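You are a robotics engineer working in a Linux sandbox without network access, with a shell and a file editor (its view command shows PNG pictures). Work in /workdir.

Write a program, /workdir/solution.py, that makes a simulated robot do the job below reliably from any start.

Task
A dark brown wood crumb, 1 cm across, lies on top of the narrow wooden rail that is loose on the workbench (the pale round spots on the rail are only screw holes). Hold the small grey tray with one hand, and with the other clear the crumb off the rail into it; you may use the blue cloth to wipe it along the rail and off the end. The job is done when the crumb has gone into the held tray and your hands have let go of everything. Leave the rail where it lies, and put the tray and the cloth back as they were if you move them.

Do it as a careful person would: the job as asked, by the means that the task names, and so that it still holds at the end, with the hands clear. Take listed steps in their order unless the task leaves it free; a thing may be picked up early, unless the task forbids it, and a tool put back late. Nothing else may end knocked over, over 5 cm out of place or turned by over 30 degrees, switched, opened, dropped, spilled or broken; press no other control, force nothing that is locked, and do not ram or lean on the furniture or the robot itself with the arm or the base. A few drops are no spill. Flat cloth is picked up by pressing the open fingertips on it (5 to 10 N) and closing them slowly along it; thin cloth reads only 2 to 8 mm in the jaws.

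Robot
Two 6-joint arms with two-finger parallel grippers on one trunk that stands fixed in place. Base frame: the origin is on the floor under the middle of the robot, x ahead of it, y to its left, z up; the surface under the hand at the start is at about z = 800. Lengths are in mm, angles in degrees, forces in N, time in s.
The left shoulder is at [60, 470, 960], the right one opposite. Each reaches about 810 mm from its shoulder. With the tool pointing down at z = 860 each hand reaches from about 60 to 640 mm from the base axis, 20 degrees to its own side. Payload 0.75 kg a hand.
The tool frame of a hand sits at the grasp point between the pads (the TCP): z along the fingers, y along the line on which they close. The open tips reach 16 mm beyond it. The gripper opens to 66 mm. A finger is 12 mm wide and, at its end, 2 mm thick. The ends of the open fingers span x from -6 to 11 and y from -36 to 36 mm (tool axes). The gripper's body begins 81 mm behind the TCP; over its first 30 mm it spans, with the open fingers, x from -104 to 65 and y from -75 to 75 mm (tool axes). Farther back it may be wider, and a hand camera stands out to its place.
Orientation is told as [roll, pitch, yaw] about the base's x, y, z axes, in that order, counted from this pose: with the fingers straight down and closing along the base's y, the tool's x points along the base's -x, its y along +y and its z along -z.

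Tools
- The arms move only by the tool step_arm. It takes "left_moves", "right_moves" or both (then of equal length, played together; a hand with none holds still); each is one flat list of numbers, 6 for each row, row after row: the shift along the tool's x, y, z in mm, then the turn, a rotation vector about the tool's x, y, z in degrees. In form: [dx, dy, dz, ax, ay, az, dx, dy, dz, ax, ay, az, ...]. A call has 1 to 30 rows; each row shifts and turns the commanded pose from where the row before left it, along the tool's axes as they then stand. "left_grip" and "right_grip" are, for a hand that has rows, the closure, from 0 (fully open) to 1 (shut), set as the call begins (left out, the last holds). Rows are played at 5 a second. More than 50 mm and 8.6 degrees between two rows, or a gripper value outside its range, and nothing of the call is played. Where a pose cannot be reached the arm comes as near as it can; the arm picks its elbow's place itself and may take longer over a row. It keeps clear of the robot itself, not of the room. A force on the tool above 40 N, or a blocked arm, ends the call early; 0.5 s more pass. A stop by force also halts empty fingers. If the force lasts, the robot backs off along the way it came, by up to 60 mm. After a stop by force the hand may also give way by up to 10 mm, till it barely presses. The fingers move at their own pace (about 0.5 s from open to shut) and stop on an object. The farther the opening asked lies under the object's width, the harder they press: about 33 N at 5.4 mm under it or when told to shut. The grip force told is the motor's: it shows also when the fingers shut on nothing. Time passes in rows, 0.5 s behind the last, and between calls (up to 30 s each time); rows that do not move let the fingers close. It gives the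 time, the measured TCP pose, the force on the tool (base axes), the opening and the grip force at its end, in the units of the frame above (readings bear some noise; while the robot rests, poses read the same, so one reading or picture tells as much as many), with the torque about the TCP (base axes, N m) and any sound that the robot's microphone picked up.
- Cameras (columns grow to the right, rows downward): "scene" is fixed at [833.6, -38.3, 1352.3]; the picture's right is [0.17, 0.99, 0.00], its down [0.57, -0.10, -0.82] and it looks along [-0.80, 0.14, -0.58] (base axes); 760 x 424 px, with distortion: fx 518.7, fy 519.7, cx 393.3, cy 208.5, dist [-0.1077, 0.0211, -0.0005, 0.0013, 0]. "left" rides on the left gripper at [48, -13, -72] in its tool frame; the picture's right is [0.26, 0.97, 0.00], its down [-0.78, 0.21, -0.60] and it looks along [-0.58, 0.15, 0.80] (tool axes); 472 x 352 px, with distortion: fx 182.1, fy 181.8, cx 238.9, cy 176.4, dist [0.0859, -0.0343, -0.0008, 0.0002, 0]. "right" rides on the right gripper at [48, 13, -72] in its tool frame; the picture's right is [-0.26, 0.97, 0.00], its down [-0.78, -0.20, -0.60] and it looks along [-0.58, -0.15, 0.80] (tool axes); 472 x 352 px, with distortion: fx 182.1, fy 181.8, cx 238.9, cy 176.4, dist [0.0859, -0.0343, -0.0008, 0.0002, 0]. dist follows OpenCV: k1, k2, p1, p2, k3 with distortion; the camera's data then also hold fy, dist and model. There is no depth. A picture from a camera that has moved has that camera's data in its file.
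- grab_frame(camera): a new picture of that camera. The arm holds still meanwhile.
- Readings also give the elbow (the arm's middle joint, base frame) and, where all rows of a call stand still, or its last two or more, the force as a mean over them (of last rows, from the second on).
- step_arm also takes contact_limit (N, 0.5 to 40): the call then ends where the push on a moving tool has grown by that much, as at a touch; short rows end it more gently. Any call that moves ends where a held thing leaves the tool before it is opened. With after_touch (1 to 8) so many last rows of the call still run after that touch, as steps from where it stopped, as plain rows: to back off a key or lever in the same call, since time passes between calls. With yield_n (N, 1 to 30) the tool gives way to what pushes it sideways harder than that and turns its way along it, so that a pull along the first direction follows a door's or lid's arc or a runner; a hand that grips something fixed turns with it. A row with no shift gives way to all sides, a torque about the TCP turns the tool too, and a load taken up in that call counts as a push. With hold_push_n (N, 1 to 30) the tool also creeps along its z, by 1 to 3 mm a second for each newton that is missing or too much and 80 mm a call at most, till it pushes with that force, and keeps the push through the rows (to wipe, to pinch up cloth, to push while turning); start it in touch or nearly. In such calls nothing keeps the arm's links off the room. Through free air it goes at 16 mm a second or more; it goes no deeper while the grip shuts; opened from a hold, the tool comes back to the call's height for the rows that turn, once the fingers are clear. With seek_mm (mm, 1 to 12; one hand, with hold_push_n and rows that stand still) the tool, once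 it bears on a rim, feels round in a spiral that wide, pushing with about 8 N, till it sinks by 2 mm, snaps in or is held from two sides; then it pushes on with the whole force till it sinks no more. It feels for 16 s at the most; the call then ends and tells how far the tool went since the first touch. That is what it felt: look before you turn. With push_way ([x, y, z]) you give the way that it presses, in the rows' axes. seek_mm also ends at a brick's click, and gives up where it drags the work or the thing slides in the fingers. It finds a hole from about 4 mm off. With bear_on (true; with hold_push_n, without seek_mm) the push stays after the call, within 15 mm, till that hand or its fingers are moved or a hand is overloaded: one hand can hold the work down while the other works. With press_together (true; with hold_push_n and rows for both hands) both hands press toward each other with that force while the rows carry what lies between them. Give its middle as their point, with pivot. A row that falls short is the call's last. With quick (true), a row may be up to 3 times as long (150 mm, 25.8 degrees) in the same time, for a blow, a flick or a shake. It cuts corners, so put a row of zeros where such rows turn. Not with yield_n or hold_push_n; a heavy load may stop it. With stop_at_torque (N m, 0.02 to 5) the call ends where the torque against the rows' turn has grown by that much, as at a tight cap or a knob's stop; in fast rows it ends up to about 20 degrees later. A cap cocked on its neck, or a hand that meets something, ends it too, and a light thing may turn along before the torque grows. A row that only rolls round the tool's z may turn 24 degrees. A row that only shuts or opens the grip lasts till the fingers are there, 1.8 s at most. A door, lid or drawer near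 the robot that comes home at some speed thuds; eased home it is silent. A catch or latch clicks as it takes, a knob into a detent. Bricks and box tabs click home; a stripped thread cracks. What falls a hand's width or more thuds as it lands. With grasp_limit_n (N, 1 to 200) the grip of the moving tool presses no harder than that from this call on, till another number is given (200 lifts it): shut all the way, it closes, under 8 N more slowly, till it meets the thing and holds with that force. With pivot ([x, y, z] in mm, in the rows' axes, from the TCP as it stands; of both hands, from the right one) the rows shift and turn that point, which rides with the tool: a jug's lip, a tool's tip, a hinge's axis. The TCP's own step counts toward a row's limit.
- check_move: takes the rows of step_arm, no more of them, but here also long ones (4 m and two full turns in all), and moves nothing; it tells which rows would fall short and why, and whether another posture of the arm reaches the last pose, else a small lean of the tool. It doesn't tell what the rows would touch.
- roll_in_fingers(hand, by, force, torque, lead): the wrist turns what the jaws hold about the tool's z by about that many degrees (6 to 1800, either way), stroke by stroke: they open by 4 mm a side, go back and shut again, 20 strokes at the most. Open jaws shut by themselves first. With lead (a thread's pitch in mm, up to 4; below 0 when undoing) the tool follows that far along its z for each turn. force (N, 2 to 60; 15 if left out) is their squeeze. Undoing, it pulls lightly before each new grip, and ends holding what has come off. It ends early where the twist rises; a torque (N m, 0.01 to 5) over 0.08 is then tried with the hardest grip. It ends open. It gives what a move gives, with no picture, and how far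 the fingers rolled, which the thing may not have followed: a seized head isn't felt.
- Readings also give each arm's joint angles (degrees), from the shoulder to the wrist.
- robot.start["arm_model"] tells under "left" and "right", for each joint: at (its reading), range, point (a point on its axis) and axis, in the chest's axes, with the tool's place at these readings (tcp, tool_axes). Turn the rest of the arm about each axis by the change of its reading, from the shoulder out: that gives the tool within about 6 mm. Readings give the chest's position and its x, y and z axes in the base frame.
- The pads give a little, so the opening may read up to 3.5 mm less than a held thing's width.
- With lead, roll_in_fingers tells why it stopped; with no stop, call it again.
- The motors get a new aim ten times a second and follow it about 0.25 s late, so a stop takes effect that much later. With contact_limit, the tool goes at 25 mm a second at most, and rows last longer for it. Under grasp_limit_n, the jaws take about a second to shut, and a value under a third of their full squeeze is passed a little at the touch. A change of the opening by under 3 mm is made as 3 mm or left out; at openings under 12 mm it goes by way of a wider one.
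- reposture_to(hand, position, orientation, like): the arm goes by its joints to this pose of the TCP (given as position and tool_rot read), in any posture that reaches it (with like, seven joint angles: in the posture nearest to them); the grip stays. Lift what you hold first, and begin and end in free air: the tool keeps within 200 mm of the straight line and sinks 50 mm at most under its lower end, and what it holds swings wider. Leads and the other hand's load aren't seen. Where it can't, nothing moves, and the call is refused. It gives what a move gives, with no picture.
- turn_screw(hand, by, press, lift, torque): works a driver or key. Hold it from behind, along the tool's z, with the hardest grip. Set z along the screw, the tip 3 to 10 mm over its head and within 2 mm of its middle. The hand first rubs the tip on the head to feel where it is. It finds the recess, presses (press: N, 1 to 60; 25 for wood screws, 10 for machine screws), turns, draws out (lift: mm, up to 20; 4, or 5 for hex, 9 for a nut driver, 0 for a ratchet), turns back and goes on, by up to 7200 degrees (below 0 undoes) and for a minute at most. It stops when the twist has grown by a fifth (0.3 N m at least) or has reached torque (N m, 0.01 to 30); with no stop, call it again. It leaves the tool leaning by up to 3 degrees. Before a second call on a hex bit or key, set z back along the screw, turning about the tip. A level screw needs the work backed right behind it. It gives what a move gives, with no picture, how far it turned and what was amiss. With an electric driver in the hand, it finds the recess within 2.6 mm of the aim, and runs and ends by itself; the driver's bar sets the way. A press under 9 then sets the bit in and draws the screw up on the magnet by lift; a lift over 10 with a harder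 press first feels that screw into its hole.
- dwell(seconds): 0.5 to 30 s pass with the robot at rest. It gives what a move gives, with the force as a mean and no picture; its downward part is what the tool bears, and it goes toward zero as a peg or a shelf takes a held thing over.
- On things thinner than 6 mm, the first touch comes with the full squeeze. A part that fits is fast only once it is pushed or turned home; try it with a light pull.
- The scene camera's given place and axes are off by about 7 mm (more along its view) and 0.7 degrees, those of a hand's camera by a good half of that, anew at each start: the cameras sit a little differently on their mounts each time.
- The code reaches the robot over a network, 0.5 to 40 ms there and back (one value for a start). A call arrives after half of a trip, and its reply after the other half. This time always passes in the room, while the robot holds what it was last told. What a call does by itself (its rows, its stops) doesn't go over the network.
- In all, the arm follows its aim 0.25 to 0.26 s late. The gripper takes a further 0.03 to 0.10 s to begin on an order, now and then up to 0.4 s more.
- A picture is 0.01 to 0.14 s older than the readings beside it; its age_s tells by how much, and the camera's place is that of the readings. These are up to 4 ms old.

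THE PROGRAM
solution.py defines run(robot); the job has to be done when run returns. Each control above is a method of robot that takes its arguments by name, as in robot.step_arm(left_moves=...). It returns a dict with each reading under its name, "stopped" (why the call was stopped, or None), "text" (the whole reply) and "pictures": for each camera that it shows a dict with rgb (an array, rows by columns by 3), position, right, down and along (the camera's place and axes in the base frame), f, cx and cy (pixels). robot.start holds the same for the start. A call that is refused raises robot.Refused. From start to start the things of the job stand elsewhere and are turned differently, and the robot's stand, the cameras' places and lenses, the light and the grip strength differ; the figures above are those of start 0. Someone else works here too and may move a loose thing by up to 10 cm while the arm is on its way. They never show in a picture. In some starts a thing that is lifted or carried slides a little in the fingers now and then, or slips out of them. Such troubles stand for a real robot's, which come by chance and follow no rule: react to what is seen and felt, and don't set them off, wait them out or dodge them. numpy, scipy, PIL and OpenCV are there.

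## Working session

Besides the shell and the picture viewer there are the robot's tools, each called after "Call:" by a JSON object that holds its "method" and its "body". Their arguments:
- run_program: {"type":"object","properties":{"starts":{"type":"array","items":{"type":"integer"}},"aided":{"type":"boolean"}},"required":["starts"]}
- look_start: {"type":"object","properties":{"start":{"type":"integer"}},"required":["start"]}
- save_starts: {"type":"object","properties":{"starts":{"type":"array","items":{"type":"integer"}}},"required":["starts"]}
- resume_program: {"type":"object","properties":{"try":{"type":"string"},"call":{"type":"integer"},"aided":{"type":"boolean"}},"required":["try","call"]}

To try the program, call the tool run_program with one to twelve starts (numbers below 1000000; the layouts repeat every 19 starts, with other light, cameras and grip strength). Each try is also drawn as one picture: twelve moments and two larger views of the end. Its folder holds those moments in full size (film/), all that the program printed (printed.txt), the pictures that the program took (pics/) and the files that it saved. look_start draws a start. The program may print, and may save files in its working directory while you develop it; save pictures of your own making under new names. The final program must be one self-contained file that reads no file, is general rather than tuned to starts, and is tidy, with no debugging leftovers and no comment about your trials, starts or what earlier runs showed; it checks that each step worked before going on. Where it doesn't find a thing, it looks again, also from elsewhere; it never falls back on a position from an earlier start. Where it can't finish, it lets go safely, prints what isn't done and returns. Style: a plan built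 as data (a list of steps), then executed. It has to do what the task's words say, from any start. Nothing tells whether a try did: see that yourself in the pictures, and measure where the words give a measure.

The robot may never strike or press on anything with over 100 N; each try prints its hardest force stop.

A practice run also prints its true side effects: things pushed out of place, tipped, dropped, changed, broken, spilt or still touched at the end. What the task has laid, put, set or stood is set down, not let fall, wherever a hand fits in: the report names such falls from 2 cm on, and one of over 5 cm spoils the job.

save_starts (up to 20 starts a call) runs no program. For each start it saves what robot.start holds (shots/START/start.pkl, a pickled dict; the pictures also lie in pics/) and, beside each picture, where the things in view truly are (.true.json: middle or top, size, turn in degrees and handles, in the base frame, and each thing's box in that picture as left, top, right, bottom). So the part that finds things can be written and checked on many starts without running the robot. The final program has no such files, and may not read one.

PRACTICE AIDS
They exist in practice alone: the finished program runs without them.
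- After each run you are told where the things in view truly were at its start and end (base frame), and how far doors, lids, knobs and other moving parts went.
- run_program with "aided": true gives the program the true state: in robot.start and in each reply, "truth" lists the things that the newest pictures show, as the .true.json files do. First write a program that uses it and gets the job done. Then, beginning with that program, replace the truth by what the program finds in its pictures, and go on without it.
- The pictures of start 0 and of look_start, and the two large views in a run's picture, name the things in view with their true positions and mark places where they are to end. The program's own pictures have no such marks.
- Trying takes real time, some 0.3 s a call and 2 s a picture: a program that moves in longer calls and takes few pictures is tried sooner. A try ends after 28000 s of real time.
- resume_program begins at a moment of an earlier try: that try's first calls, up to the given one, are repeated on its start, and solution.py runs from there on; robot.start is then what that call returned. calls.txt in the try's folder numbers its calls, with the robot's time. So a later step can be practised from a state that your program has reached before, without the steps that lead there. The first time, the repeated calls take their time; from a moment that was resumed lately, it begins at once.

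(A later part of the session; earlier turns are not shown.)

View /workdir/runs/047_start348/film.png

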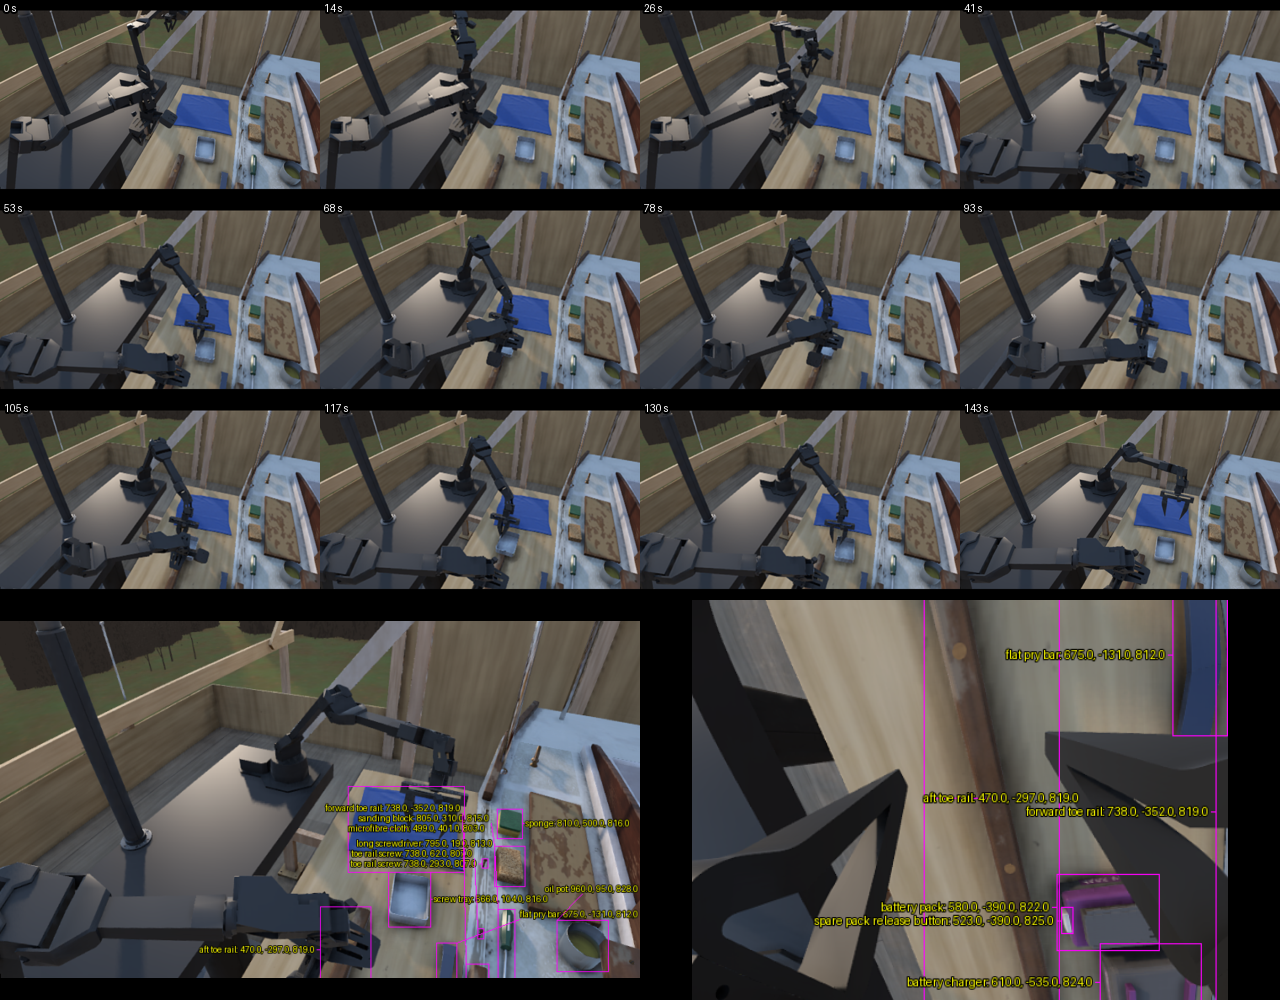

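Call:
{"method": "run_program", "body": {"starts": [500,501,502,503,504,505,506,507,508,509,510,511]}}

```text
start 500: the program ran to its end; ended at 151 s after 149 calls; force stops 0; side effects: none; picture: runs/048_start500/film.png
truly, at the start (base frame, mm): screw tray middle [567.0, 106.0, 816.0], turned -83.0 degrees; aft toe rail middle [470.0, -300.0, 819.0], turned 90.0 degrees; microfibre cloth middle [499.0, 401.0, 803.0], its own corners [[686.0, 256.0, 804.0], [643.0, 577.0, 803.0], [322.0, 540.0, 804.0], [365.0, 220.0, 803.0]], 100% lying open
truly, at the end (base frame, mm): screw tray middle [571.0, 103.0, 816.0], turned -83.0 degrees; bung chip middle [548.0, 79.0, 806.0], turned -20.0 degrees; aft toe rail middle [470.0, -303.0, 819.0], turned 90.0 degrees; toe rail screw middle [738.0, 293.0, 807.0], turned 90.0 degrees; flat pry bar middle [675.0, -131.0, 812.0], turned 90.0 degrees; spare pack release button middle [523.0, -390.0, 825.0], slid to -0.0 (shut 0.0, open 4.0); microfibre cloth middle [499.0, 401.0, 803.0], its own corners [[686.0, 256.0, 804.0], [643.0, 577.0, 803.0], [322.0, 540.0, 804.0], [365.0, 220.0, 803.0]], 100% lying open; battery pack middle [580.0, -390.0, 822.0], turned -180.0 degrees; sanding block middle [805.0, 310.0, 815.0], turned 92.0 degrees; forward toe rail middle [738.0, -352.0, 819.0], turned 90.0 degrees; battery charger middle [610.0, -535.0, 824.0], turned 90.0 degrees
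truly, parts that move: spare pack release button slides from 0 (shut) to 4 (open) mm: -0 at the start, -0 to -0 on the way, -0 at the end
Done: the crumb is in the tray, and the tray is back in its place.

start 501: the program ran to its end; ended at 111 s after 103 calls; force stops 0; side effects: none; picture: runs/048_start501/film.png
truly, at the start (base frame, mm): screw tray middle [381.0, 132.0, 816.0], turned -49.0 degrees; bung chip middle [420.0, -30.0, 840.0], turned 90.0 degrees; microfibre cloth middle [449.0, 401.0, 803.0], its own corners [[636.0, 256.0, 804.0], [593.0, 577.0, 803.0], [273.0, 540.0, 804.0], [315.0, 220.0, 803.0]], 100% lying open; aft toe rail middle [420.0, -300.0, 819.0], turned 90.0 degrees; flat pry bar middle [625.0, -131.0, 812.0], turned 90.0 degrees; spare pack release button middle [473.0, -390.0, 825.0], slid to -0.0 (shut 0.0, open 4.0); toe rail screw middle [688.0, 293.0, 807.0], turned 90.0 degrees; battery pack middle [530.0, -390.0, 822.0], turned 180.0 degrees; toe rail screw middle [688.0, 523.0, 807.0], turned 90.0 degrees; sanding block middle [755.0, 310.0, 815.0], turned 92.0 degrees
truly, at the end (base frame, mm): screw tray middle [383.0, 129.0, 816.0], turned -49.0 degrees; bung chip middle [358.0, 120.0, 806.0], turned 95.0 degrees; aft toe rail middle [420.0, -300.0, 819.0], turned 90.0 degrees; flat pry bar middle [625.0, -131.0, 812.0], turned 90.0 degrees; microfibre cloth middle [449.0, 401.0, 803.0], its own corners [[636.0, 256.0, 804.0], [593.0, 577.0, 803.0], [273.0, 540.0, 804.0], [315.0, 220.0, 803.0]], 100% lying open; spare pack release button middle [473.0, -390.0, 825.0], slid to -0.0 (shut 0.0, open 4.0); battery pack middle [530.0, -390.0, 822.0], turned 180.0 degrees; forward toe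 rail middle [688.0, -352.0, 819.0], turned 90.0 degrees; battery charger middle [560.0, -535.0, 824.0], turned 90.0 degrees
truly, parts that move: spare pack release button slides from 0 (shut) to 4 (open) mm: -0 at the start, -0 to -0 on the way, -0 at the end
Done: the crumb is in the tray, and the tray is back in its place.

start 502: the program ran to its end; ended at 152 s after 154 calls; force stops 0; side effects: none; picture: runs/048_start502/film.png
truly, at the start (base frame, mm): screw tray middle [430.0, 104.0, 816.0], turned -93.0 degrees; bung chip middle [420.0, -30.0, 840.0], turned 90.0 degrees; aft toe rail middle [420.0, -300.0, 819.0], turned 90.0 degrees; flat pry bar middle [625.0, -131.0, 812.0], turned 90.0 degrees; spare pack release button middle [473.0, -390.0, 825.0], slid to -0.0 (shut 0.0, open 4.0); battery pack middle [530.0, -390.0, 822.0], turned 180.0 degrees; microfibre cloth middle [449.0, 401.0, 803.0], its own corners [[636.0, 256.0, 804.0], [593.0, 577.0, 803.0], [273.0, 540.0, 804.0], [315.0, 220.0, 803.0]], 100% lying open
truly, at the end (base frame, mm): screw tray middle [431.0, 87.0, 816.0], turned -94.0 degrees; bung chip middle [421.0, 48.0, 806.0], turned -55.0 degrees; aft toe rail middle [420.0, -302.0, 819.0], turned 90.0 degrees; flat pry bar middle [625.0, -131.0, 812.0], turned 90.0 degrees; spare pack release button middle [473.0, -390.0, 825.0], slid to -0.0 (shut 0.0, open 4.0); microfibre cloth middle [449.0, 401.0, 803.0], its own corners [[636.0, 256.0, 804.0], [593.0, 577.0, 803.0], [273.0, 540.0, 804.0], [315.0, 220.0, 803.0]], 100% lying open; battery pack middle [530.0, -390.0, 822.0], turned 180.0 degrees; toe rail screw middle [688.0, 293.0, 807.0], turned 90.0 degrees; forward toe rail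 middle [688.0, -352.0, 819.0], turned 90.0 degrees; battery charger middle [560.0, -535.0, 824.0], turned 90.0 degrees
truly, parts that move: spare pack release button slides from 0 (shut) to 4 (open) mm: -0 at the start, -0 to -0 on the way, -0 at the end
Setback (bring the tray to the rail): the tray has slid in the fingers
Done: the crumb is in the tray, and the tray is back in its place.

start 503: the program ran to its end; ended at 122 s after 111 calls; force stops 0; side effects: none; picture: runs/048_start503/film.png
truly, at the start (base frame, mm): screw tray middle [364.0, 63.0, 816.0], turned -53.0 degrees; bung chip middle [470.0, -80.0, 840.0], turned 90.0 degrees; aft toe rail middle [470.0, -350.0, 819.0], turned 90.0 degrees; microfibre cloth middle [499.0, 351.0, 803.0], its own corners [[686.0, 206.0, 804.0], [643.0, 527.0, 803.0], [323.0, 490.0, 804.0], [365.0, 170.0, 803.0]], 100% lying open; flat pry bar middle [675.0, -181.0, 812.0], turned 90.0 degrees
truly, at the end (base frame, mm): screw tray middle [364.0, 61.0, 816.0], turned -52.0 degrees; bung chip middle [338.0, 44.0, 806.0], turned -80.0 degrees; aft toe rail middle [470.0, -351.0, 819.0], turned 90.0 degrees; flat pry bar middle [675.0, -181.0, 812.0], turned 90.0 degrees; spare pack release button middle [523.0, -440.0, 825.0], slid to -0.0 (shut 0.0, open 4.0); battery pack middle [580.0, -440.0, 822.0], turned 180.0 degrees; microfibre cloth middle [499.0, 351.0, 803.0], its own corners [[686.0, 206.0, 804.0], [643.0, 527.0, 803.0], [323.0, 490.0, 804.0], [365.0, 170.0, 803.0]], 100% lying open; forward toe rail middle [738.0, -402.0, 819.0], turned 90.0 degrees; battery charger middle [610.0, -585.0, 824.0], turned 90.0 degrees
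truly, parts that move: spare pack release button slides from 0 (shut) to 4 (open) mm: -0 at the start, -0 to -0 on the way, -0 at the end
Done: the crumb is in the tray, and the tray is back in its place.

start 504: the program ran to its end; ended at 107 s after 105 calls; force stops 0; side effects: none; picture: runs/048_start504/film.png
truly, at the start (base frame, mm): screw tray middle [504.0, 97.0, 816.0], turned 3.0 degrees; bung chip middle [470.0, -30.0, 840.0], turned 90.0 degrees; aft toe rail middle [470.0, -300.0, 819.0], turned 90.0 degrees; flat pry bar middle [675.0, -131.0, 812.0], turned 90.0 degrees; spare pack release button middle [523.0, -390.0, 825.0], slid to -0.0 (shut 0.0, open 4.0); microfibre cloth middle [499.0, 401.0, 803.0], its own corners [[686.0, 256.0, 804.0], [643.0, 577.0, 803.0], [322.0, 540.0, 804.0], [365.0, 220.0, 803.0]], 100% lying open; battery pack middle [580.0, -390.0, 822.0], turned -180.0 degrees
truly, at the end (base frame, mm): screw tray middle [506.0, 94.0, 816.0], turned 3.0 degrees; bung chip middle [509.0, 61.0, 807.0], turned 11.0 degrees; aft toe rail middle [470.0, -298.0, 819.0], turned 90.0 degrees; spare pack release button middle [523.0, -390.0, 825.0], slid to -0.0 (shut 0.0, open 4.0); flat pry bar middle [675.0, -131.0, 812.0], turned 90.0 degrees; microfibre cloth middle [499.0, 401.0, 803.0], its own corners [[686.0, 256.0, 804.0], [643.0, 577.0, 803.0], [322.0, 540.0, 804.0], [365.0, 220.0, 803.0]], 100% lying open; battery pack middle [580.0, -390.0, 822.0], turned -180.0 degrees; forward toe rail middle [738.0, -352.0, 819.0], turned 90.0 degrees; battery charger middle [610.0, -535.0, 824.0], turned 90.0 degrees; rubber mallet middle [845.0, -390.0, 825.0], turned 93.0 degrees
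truly, parts that move: spare pack release button slides from 0 (shut) to 4 (open) mm: -0 at the start, -0 to -0 on the way, -0 at the end
Done: the crumb is in the tray, and the tray is back in its place.

start 505: the program ran to its end; ended at 150 s after 137 calls; force stops 0; side effects: none; picture: runs/048_start505/film.png
truly, at the start (base frame, mm): screw tray middle [309.0, 93.0, 816.0], turned -43.0 degrees; bung chip middle [420.0, -30.0, 840.0], turned 90.0 degrees; microfibre cloth middle [449.0, 401.0, 803.0], its own corners [[636.0, 256.0, 804.0], [593.0, 577.0, 803.0], [273.0, 540.0, 804.0], [315.0, 220.0, 803.0]], 100% lying open; aft toe rail middle [420.0, -300.0, 819.0], turned 90.0 degrees; spare pack release button middle [473.0, -390.0, 825.0], slid to -0.0 (shut 0.0, open 4.0); flat pry bar middle [625.0, -131.0, 812.0], turned 90.0 degrees
truly, at the end (base frame, mm): screw tray middle [304.0, 89.0, 816.0], turned -43.0 degrees; bung chip middle [275.0, 75.0, 806.0], turned -25.0 degrees; aft toe rail middle [420.0, -300.0, 819.0], turned 90.0 degrees; flat pry bar middle [625.0, -131.0, 812.0], turned 90.0 degrees; spare pack release button middle [473.0, -390.0, 825.0], slid to -0.0 (shut 0.0, open 4.0); battery pack middle [530.0, -390.0, 822.0], turned 180.0 degrees; microfibre cloth middle [449.0, 401.0, 803.0], its own corners [[636.0, 256.0, 804.0], [593.0, 577.0, 803.0], [273.0, 540.0, 804.0], [315.0, 220.0, 803.0]], 100% lying open; forward toe rail middle [688.0, -352.0, 819.0], turned 90.0 degrees; battery charger middle [560.0, -535.0, 824.0], turned 90.0 degrees; rubber mallet middle [795.0, -390.0, 825.0], turned 93.0 degrees
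truly, parts that move: spare pack release button slides from 0 (shut) to 4 (open) mm: -0 at the start, -0 to -0 on the way, -0 at the end
Setback (bring the tray to the rail): the tray has slid in the fingers
Done: the crumb is in the tray, and the tray is back in its place.

start 506: the program ran to its end; ended at 117 s after 98 calls; force stops 0; side effects: none; picture: runs/048_start506/film.png
truly, at the start (base frame, mm): screw tray middle [305.0, 153.0, 816.0], turned -162.0 degrees; bung chip middle [420.0, -30.0, 840.0], turned 90.0 degrees; aft toe rail middle [420.0, -300.0, 819.0], turned 90.0 degrees; flat pry bar middle [625.0, -131.0, 812.0], turned 90.0 degrees; microfibre cloth middle [449.0, 401.0, 803.0], its own corners [[636.0, 256.0, 804.0], [593.0, 577.0, 803.0], [273.0, 540.0, 804.0], [315.0, 220.0, 803.0]], 100% lying open; spare pack release button middle [473.0, -390.0, 825.0], slid to -0.0 (shut 0.0, open 4.0); battery pack middle [530.0, -390.0, 822.0], turned 180.0 degrees; toe rail screw middle [688.0, 62.0, 807.0], turned 90.0 degrees
truly, at the end (base frame, mm): screw tray middle [306.0, 155.0, 816.0], turned -161.0 degrees; bung chip middle [257.0, 150.0, 806.0], turned -26.0 degrees; aft toe rail middle [419.0, -299.0, 819.0], turned 90.0 degrees; flat pry bar middle [625.0, -131.0, 812.0], turned 90.0 degrees; spare pack release button middle [473.0, -390.0, 825.0], slid to -0.0 (shut 0.0, open 4.0); microfibre cloth middle [449.0, 401.0, 803.0], its own corners [[636.0, 256.0, 804.0], [593.0, 577.0, 803.0], [273.0, 540.0, 804.0], [315.0, 220.0, 803.0]], 100% lying open; battery pack middle [530.0, -390.0, 822.0], turned 180.0 degrees; forward toe rail middle [688.0, -352.0, 819.0], turned 90.0 degrees;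 battery charger middle [560.0, -535.0, 824.0], turned 90.0 degrees
truly, parts that move: spare pack release button slides from 0 (shut) to 4 (open) mm: -0 at the start, -0 to -0 on the way, -0 at the end
Done: the crumb is in the tray, and the tray is back in its place.

start 507: the program ran to its end; ended at 110 s after 105 calls; force stops 0; side effects: none; picture: runs/048_start507/film.png
truly, at the start (base frame, mm): screw tray middle [565.0, 155.0, 816.0], turned -156.0 degrees; bung chip middle [470.0, -30.0, 840.0], turned 90.0 degrees; aft toe rail middle [470.0, -300.0, 819.0], turned 90.0 degrees; flat pry bar middle [675.0, -131.0, 812.0], turned 90.0 degrees; microfibre cloth middle [499.0, 401.0, 803.0], its own corners [[686.0, 256.0, 804.0], [643.0, 577.0, 803.0], [323.0, 540.0, 804.0], [365.0, 220.0, 803.0]], 100% lying open; battery pack middle [580.0, -390.0, 822.0], turned 180.0 degrees
truly, at the end (base frame, mm): screw tray middle [568.0, 154.0, 816.0], turned -157.0 degrees; bung chip middle [573.0, 126.0, 806.0], turned 112.0 degrees; aft toe rail middle [470.0, -303.0, 819.0], turned 90.0 degrees; toe rail screw middle [738.0, 293.0, 807.0], turned 90.0 degrees; microfibre cloth middle [499.0, 401.0, 803.0], its own corners [[686.0, 256.0, 804.0], [643.0, 577.0, 803.0], [323.0, 540.0, 804.0], [365.0, 220.0, 803.0]], 100% lying open; spare pack release button middle [523.0, -390.0, 825.0], slid to -0.0 (shut 0.0, open 4.0); flat pry bar middle [675.0, -131.0, 812.0], turned 90.0 degrees; battery pack middle [580.0, -390.0, 822.0], turned 180.0 degrees; toe rail screw middle [738.0, 62.0, 807.0], turned 90.0 degrees; sanding block middle [805.0, 310.0, 815.0], turned 92.0 degrees; long screwdriver middle [795.0,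 19.0, 813.0], turned -92.0 degrees; forward toe rail middle [738.0, -352.0, 819.0], turned 90.0 degrees; toe rail screw middle [738.0, 523.0, 807.0], turned 90.0 degrees; sponge middle [810.0, 500.0, 816.0]; battery charger middle [610.0, -535.0, 824.0], turned 90.0 degrees; oil pot middle [960.0, 95.0, 828.0], turned 90.0 degrees
truly, parts that move: spare pack release button slides from 0 (shut) to 4 (open) mm: -0 at the start, -0 to -0 on the way, -0 at the end
Done: the crumb is in the tray, and the tray is back in its place.

start 508: the program ran to its end; ended at 111 s after 99 calls; force stops 0; side effects: none; picture: runs/048_start508/film.png
truly, at the start (base frame, mm): screw tray middle [511.0, 113.0, 816.0], turned 44.0 degrees; aft toe rail middle [420.0, -300.0, 819.0], turned 90.0 degrees; microfibre cloth middle [449.0, 401.0, 803.0], its own corners [[636.0, 256.0, 804.0], [593.0, 577.0, 803.0], [273.0, 540.0, 804.0], [315.0, 220.0, 803.0]], 100% lying open; flat pry bar middle [625.0, -131.0, 812.0], turned 90.0 degrees
truly, at the end (base frame, mm): screw tray middle [511.0, 110.0, 816.0], turned 44.0 degrees; bung chip middle [527.0, 72.0, 807.0], turned -104.0 degrees; aft toe rail middle [420.0, -300.0, 819.0], turned 90.0 degrees; flat pry bar middle [625.0, -131.0, 812.0], turned 90.0 degrees; toe rail screw middle [688.0, 293.0, 807.0], turned 90.0 degrees; spare pack release button middle [473.0, -390.0, 825.0], slid to -0.0 (shut 0.0, open 4.0); microfibre cloth middle [449.0, 401.0, 803.0], its own corners [[636.0, 256.0, 804.0], [593.0, 577.0, 803.0], [273.0, 540.0, 804.0], [315.0, 220.0, 803.0]], 100% lying open; toe rail screw middle [688.0, 62.0, 807.0], turned 90.0 degrees; battery pack middle [530.0, -390.0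, 822.0], turned 180.0 degrees; forward toe rail middle [688.0, -352.0, 819.0], turned 90.0 degrees; battery charger middle [560.0, -535.0, 824.0], turned 90.0 degrees
truly, parts that move: spare pack release button slides from 0 (shut) to 4 (open) mm: -0 at the start, -0 to -0 on the way, -0 at the end
Done: the crumb is in the tray, and the tray is back in its place.

start 509: the program ran to its end; ended at 166 s after 147 calls; force stops 0; side effects: none; picture: runs/048_start509/film.png
truly, at the start (base frame, mm): screw tray middle [328.0, 136.0, 816.0], turned -102.0 degrees; bung chip middle [420.0, -80.0, 840.0], turned 90.0 degrees; aft toe rail middle [420.0, -350.0, 819.0], turned 90.0 degrees; flat pry bar middle [625.0, -181.0, 812.0], turned 90.0 degrees; microfibre cloth middle [449.0, 350.0, 803.0], its own corners [[637.0, 206.0, 804.0], [593.0, 527.0, 803.0], [272.0, 488.0, 804.0], [318.0, 170.0, 807.0]], 100% lying open; toe rail screw middle [688.0, 12.0, 807.0], turned 90.0 degrees
truly, at the end (base frame, mm): screw tray middle [324.0, 133.0, 816.0], turned -102.0 degrees; bung chip middle [317.0, 103.0, 807.0], turned 80.0 degrees; aft toe rail middle [420.0, -349.0, 819.0], turned 90.0 degrees; microfibre cloth middle [448.0, 347.0, 803.0], its own corners [[633.0, 203.0, 805.0], [591.0, 524.0, 803.0], [271.0, 483.0, 804.0], [318.0, 166.0, 807.0]], 100% lying open; flat pry bar middle [625.0, -181.0, 812.0], turned 90.0 degrees; spare pack release button middle [473.0, -440.0, 825.0], slid to -0.0 (shut 0.0, open 4.0); battery pack middle [530.0, -440.0, 822.0], turned 180.0 degrees; forward toe rail middle [688.0, -402.0, 819.0], turned 90.0 degrees; toe rail screw middle [688.0, 12.0, 807.0], turned 90.0 degrees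; toe rail screw middle [688.0, 243.0, 807.0], turned 90.0 degrees; battery charger middle [560.0, -585.0, 824.0], turned 90.0 degrees; long screwdriver middle [745.0, -31.0, 813.0], turned -92.0 degrees
truly, parts that move: spare pack release button slides from 0 (shut) to 4 (open) mm: -0 at the start, -0 to -0 on the way, -0 at the end
Setback (take hold of the tray): the tray has slid in the fingers
Setback (set the crumb in the tray): the right hand was stopped on its way
Setback: the crumb has slipped out of the fingers
Done: the crumb is in the tray, and the tray is back in its place.

start 510: the program ran to its end; ended at 113 s after 108 calls; force stops 0; side effects: none; picture: runs/048_start510/film.png
truly, at the start (base frame, mm): screw tray middle [368.0, 105.0, 816.0], turned -19.0 degrees; bung chip middle [420.0, -30.0, 840.0], turned 90.0 degrees; aft toe rail middle [420.0, -300.0, 819.0], turned 90.0 degrees; flat pry bar middle [625.0, -131.0, 812.0], turned 90.0 degrees; battery pack middle [530.0, -390.0, 822.0], turned 180.0 degrees; microfibre cloth middle [449.0, 401.0, 803.0], its own corners [[636.0, 256.0, 804.0], [593.0, 577.0, 803.0], [273.0, 540.0, 804.0], [315.0, 220.0, 803.0]], 100% lying open
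truly, at the end (base frame, mm): screw tray middle [367.0, 103.0, 816.0], turned -19.0 degrees; bung chip middle [353.0, 77.0, 806.0], turned 91.0 degrees; aft toe rail middle [420.0, -300.0, 819.0], turned 90.0 degrees; flat pry bar middle [625.0, -131.0, 812.0], turned 90.0 degrees; spare pack release button middle [473.0, -390.0, 825.0], slid to -0.0 (shut 0.0, open 4.0); battery pack middle [530.0, -390.0, 822.0], turned 180.0 degrees; microfibre cloth middle [449.0, 401.0, 803.0], its own corners [[636.0, 256.0, 804.0], [593.0, 577.0, 803.0], [273.0, 540.0, 804.0], [315.0, 220.0, 803.0]], 100% lying open; forward toe rail middle [688.0, -352.0, 819.0], turned 90.0 degrees; battery charger middle [560.0, -535.0, 824.0], turned 90.0 degrees
truly, parts that move: spare pack release button slides from 0 (shut) to 4 (open) mm: -0 at the start, -0 to -0 on the way, -0 at the end
Done: the crumb is in the tray, and the tray is back in its place.

start 511: the program ran to its end; ended at 102 s after 80 calls; force stops 0; side effects: none; picture: runs/048_start511/film.png
truly, at the start (base frame, mm): screw tray middle [323.0, 132.0, 816.0], turned 24.0 degrees; bung chip middle [420.0, -80.0, 840.0], turned 90.0 degrees; microfibre cloth middle [449.0, 351.0, 803.0], its own corners [[636.0, 206.0, 804.0], [593.0, 527.0, 803.0], [272.0, 489.0, 804.0], [316.0, 172.0, 807.0]], 100% lying open; toe rail screw middle [688.0, 243.0, 807.0], turned 90.0 degrees; aft toe rail middle [420.0, -350.0, 819.0], turned 90.0 degrees; sanding block middle [755.0, 260.0, 815.0], turned 92.0 degrees; flat pry bar middle [625.0, -181.0, 812.0], turned 90.0 degrees
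truly, at the end (base frame, mm): screw tray middle [316.0, 137.0, 817.0], turned 27.0 degrees; bung chip middle [292.0, 123.0, 808.0], turned 37.0 degrees; aft toe rail middle [420.0, -349.0, 819.0], turned 90.0 degrees; microfibre cloth middle [442.0, 341.0, 803.0], its own corners [[621.0, 197.0, 805.0], [584.0, 519.0, 803.0], [265.0, 469.0, 804.0], [325.0, 186.0, 819.0]], 97% lying open; flat pry bar middle [625.0, -181.0, 812.0], turned 90.0 degrees; spare pack release button middle [473.0, -440.0, 825.0], slid to -0.0 (shut 0.0, open 4.0); battery pack middle [530.0, -440.0, 822.0], turned -180.0 degrees; forward toe rail middle [688.0, -402.0, 819.0], turned 90.0 degrees; battery charger middle [560.0, -585.0, 824.0], turned 90.0 degrees
truly, parts that move: spare pack release button slides from 0 (shut) to 4 (open) mm: -0 at the start, -0 to -0 on the way, -0 at the end
Done: the crumb is in the tray, and the tray is back in its place.
```

```bash
cd /workdir; cp solution.py final_048.py; cat runs/048_start509/printed.txt
```

```text
Setback (take hold of the tray): the tray has slid in the fingers
Setback (set the crumb in the tray): the right hand was stopped on its way
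Setback: the crumb has slipped out of the fingers
Done: the crumb is in the tray, and the tray is back in its place.
```

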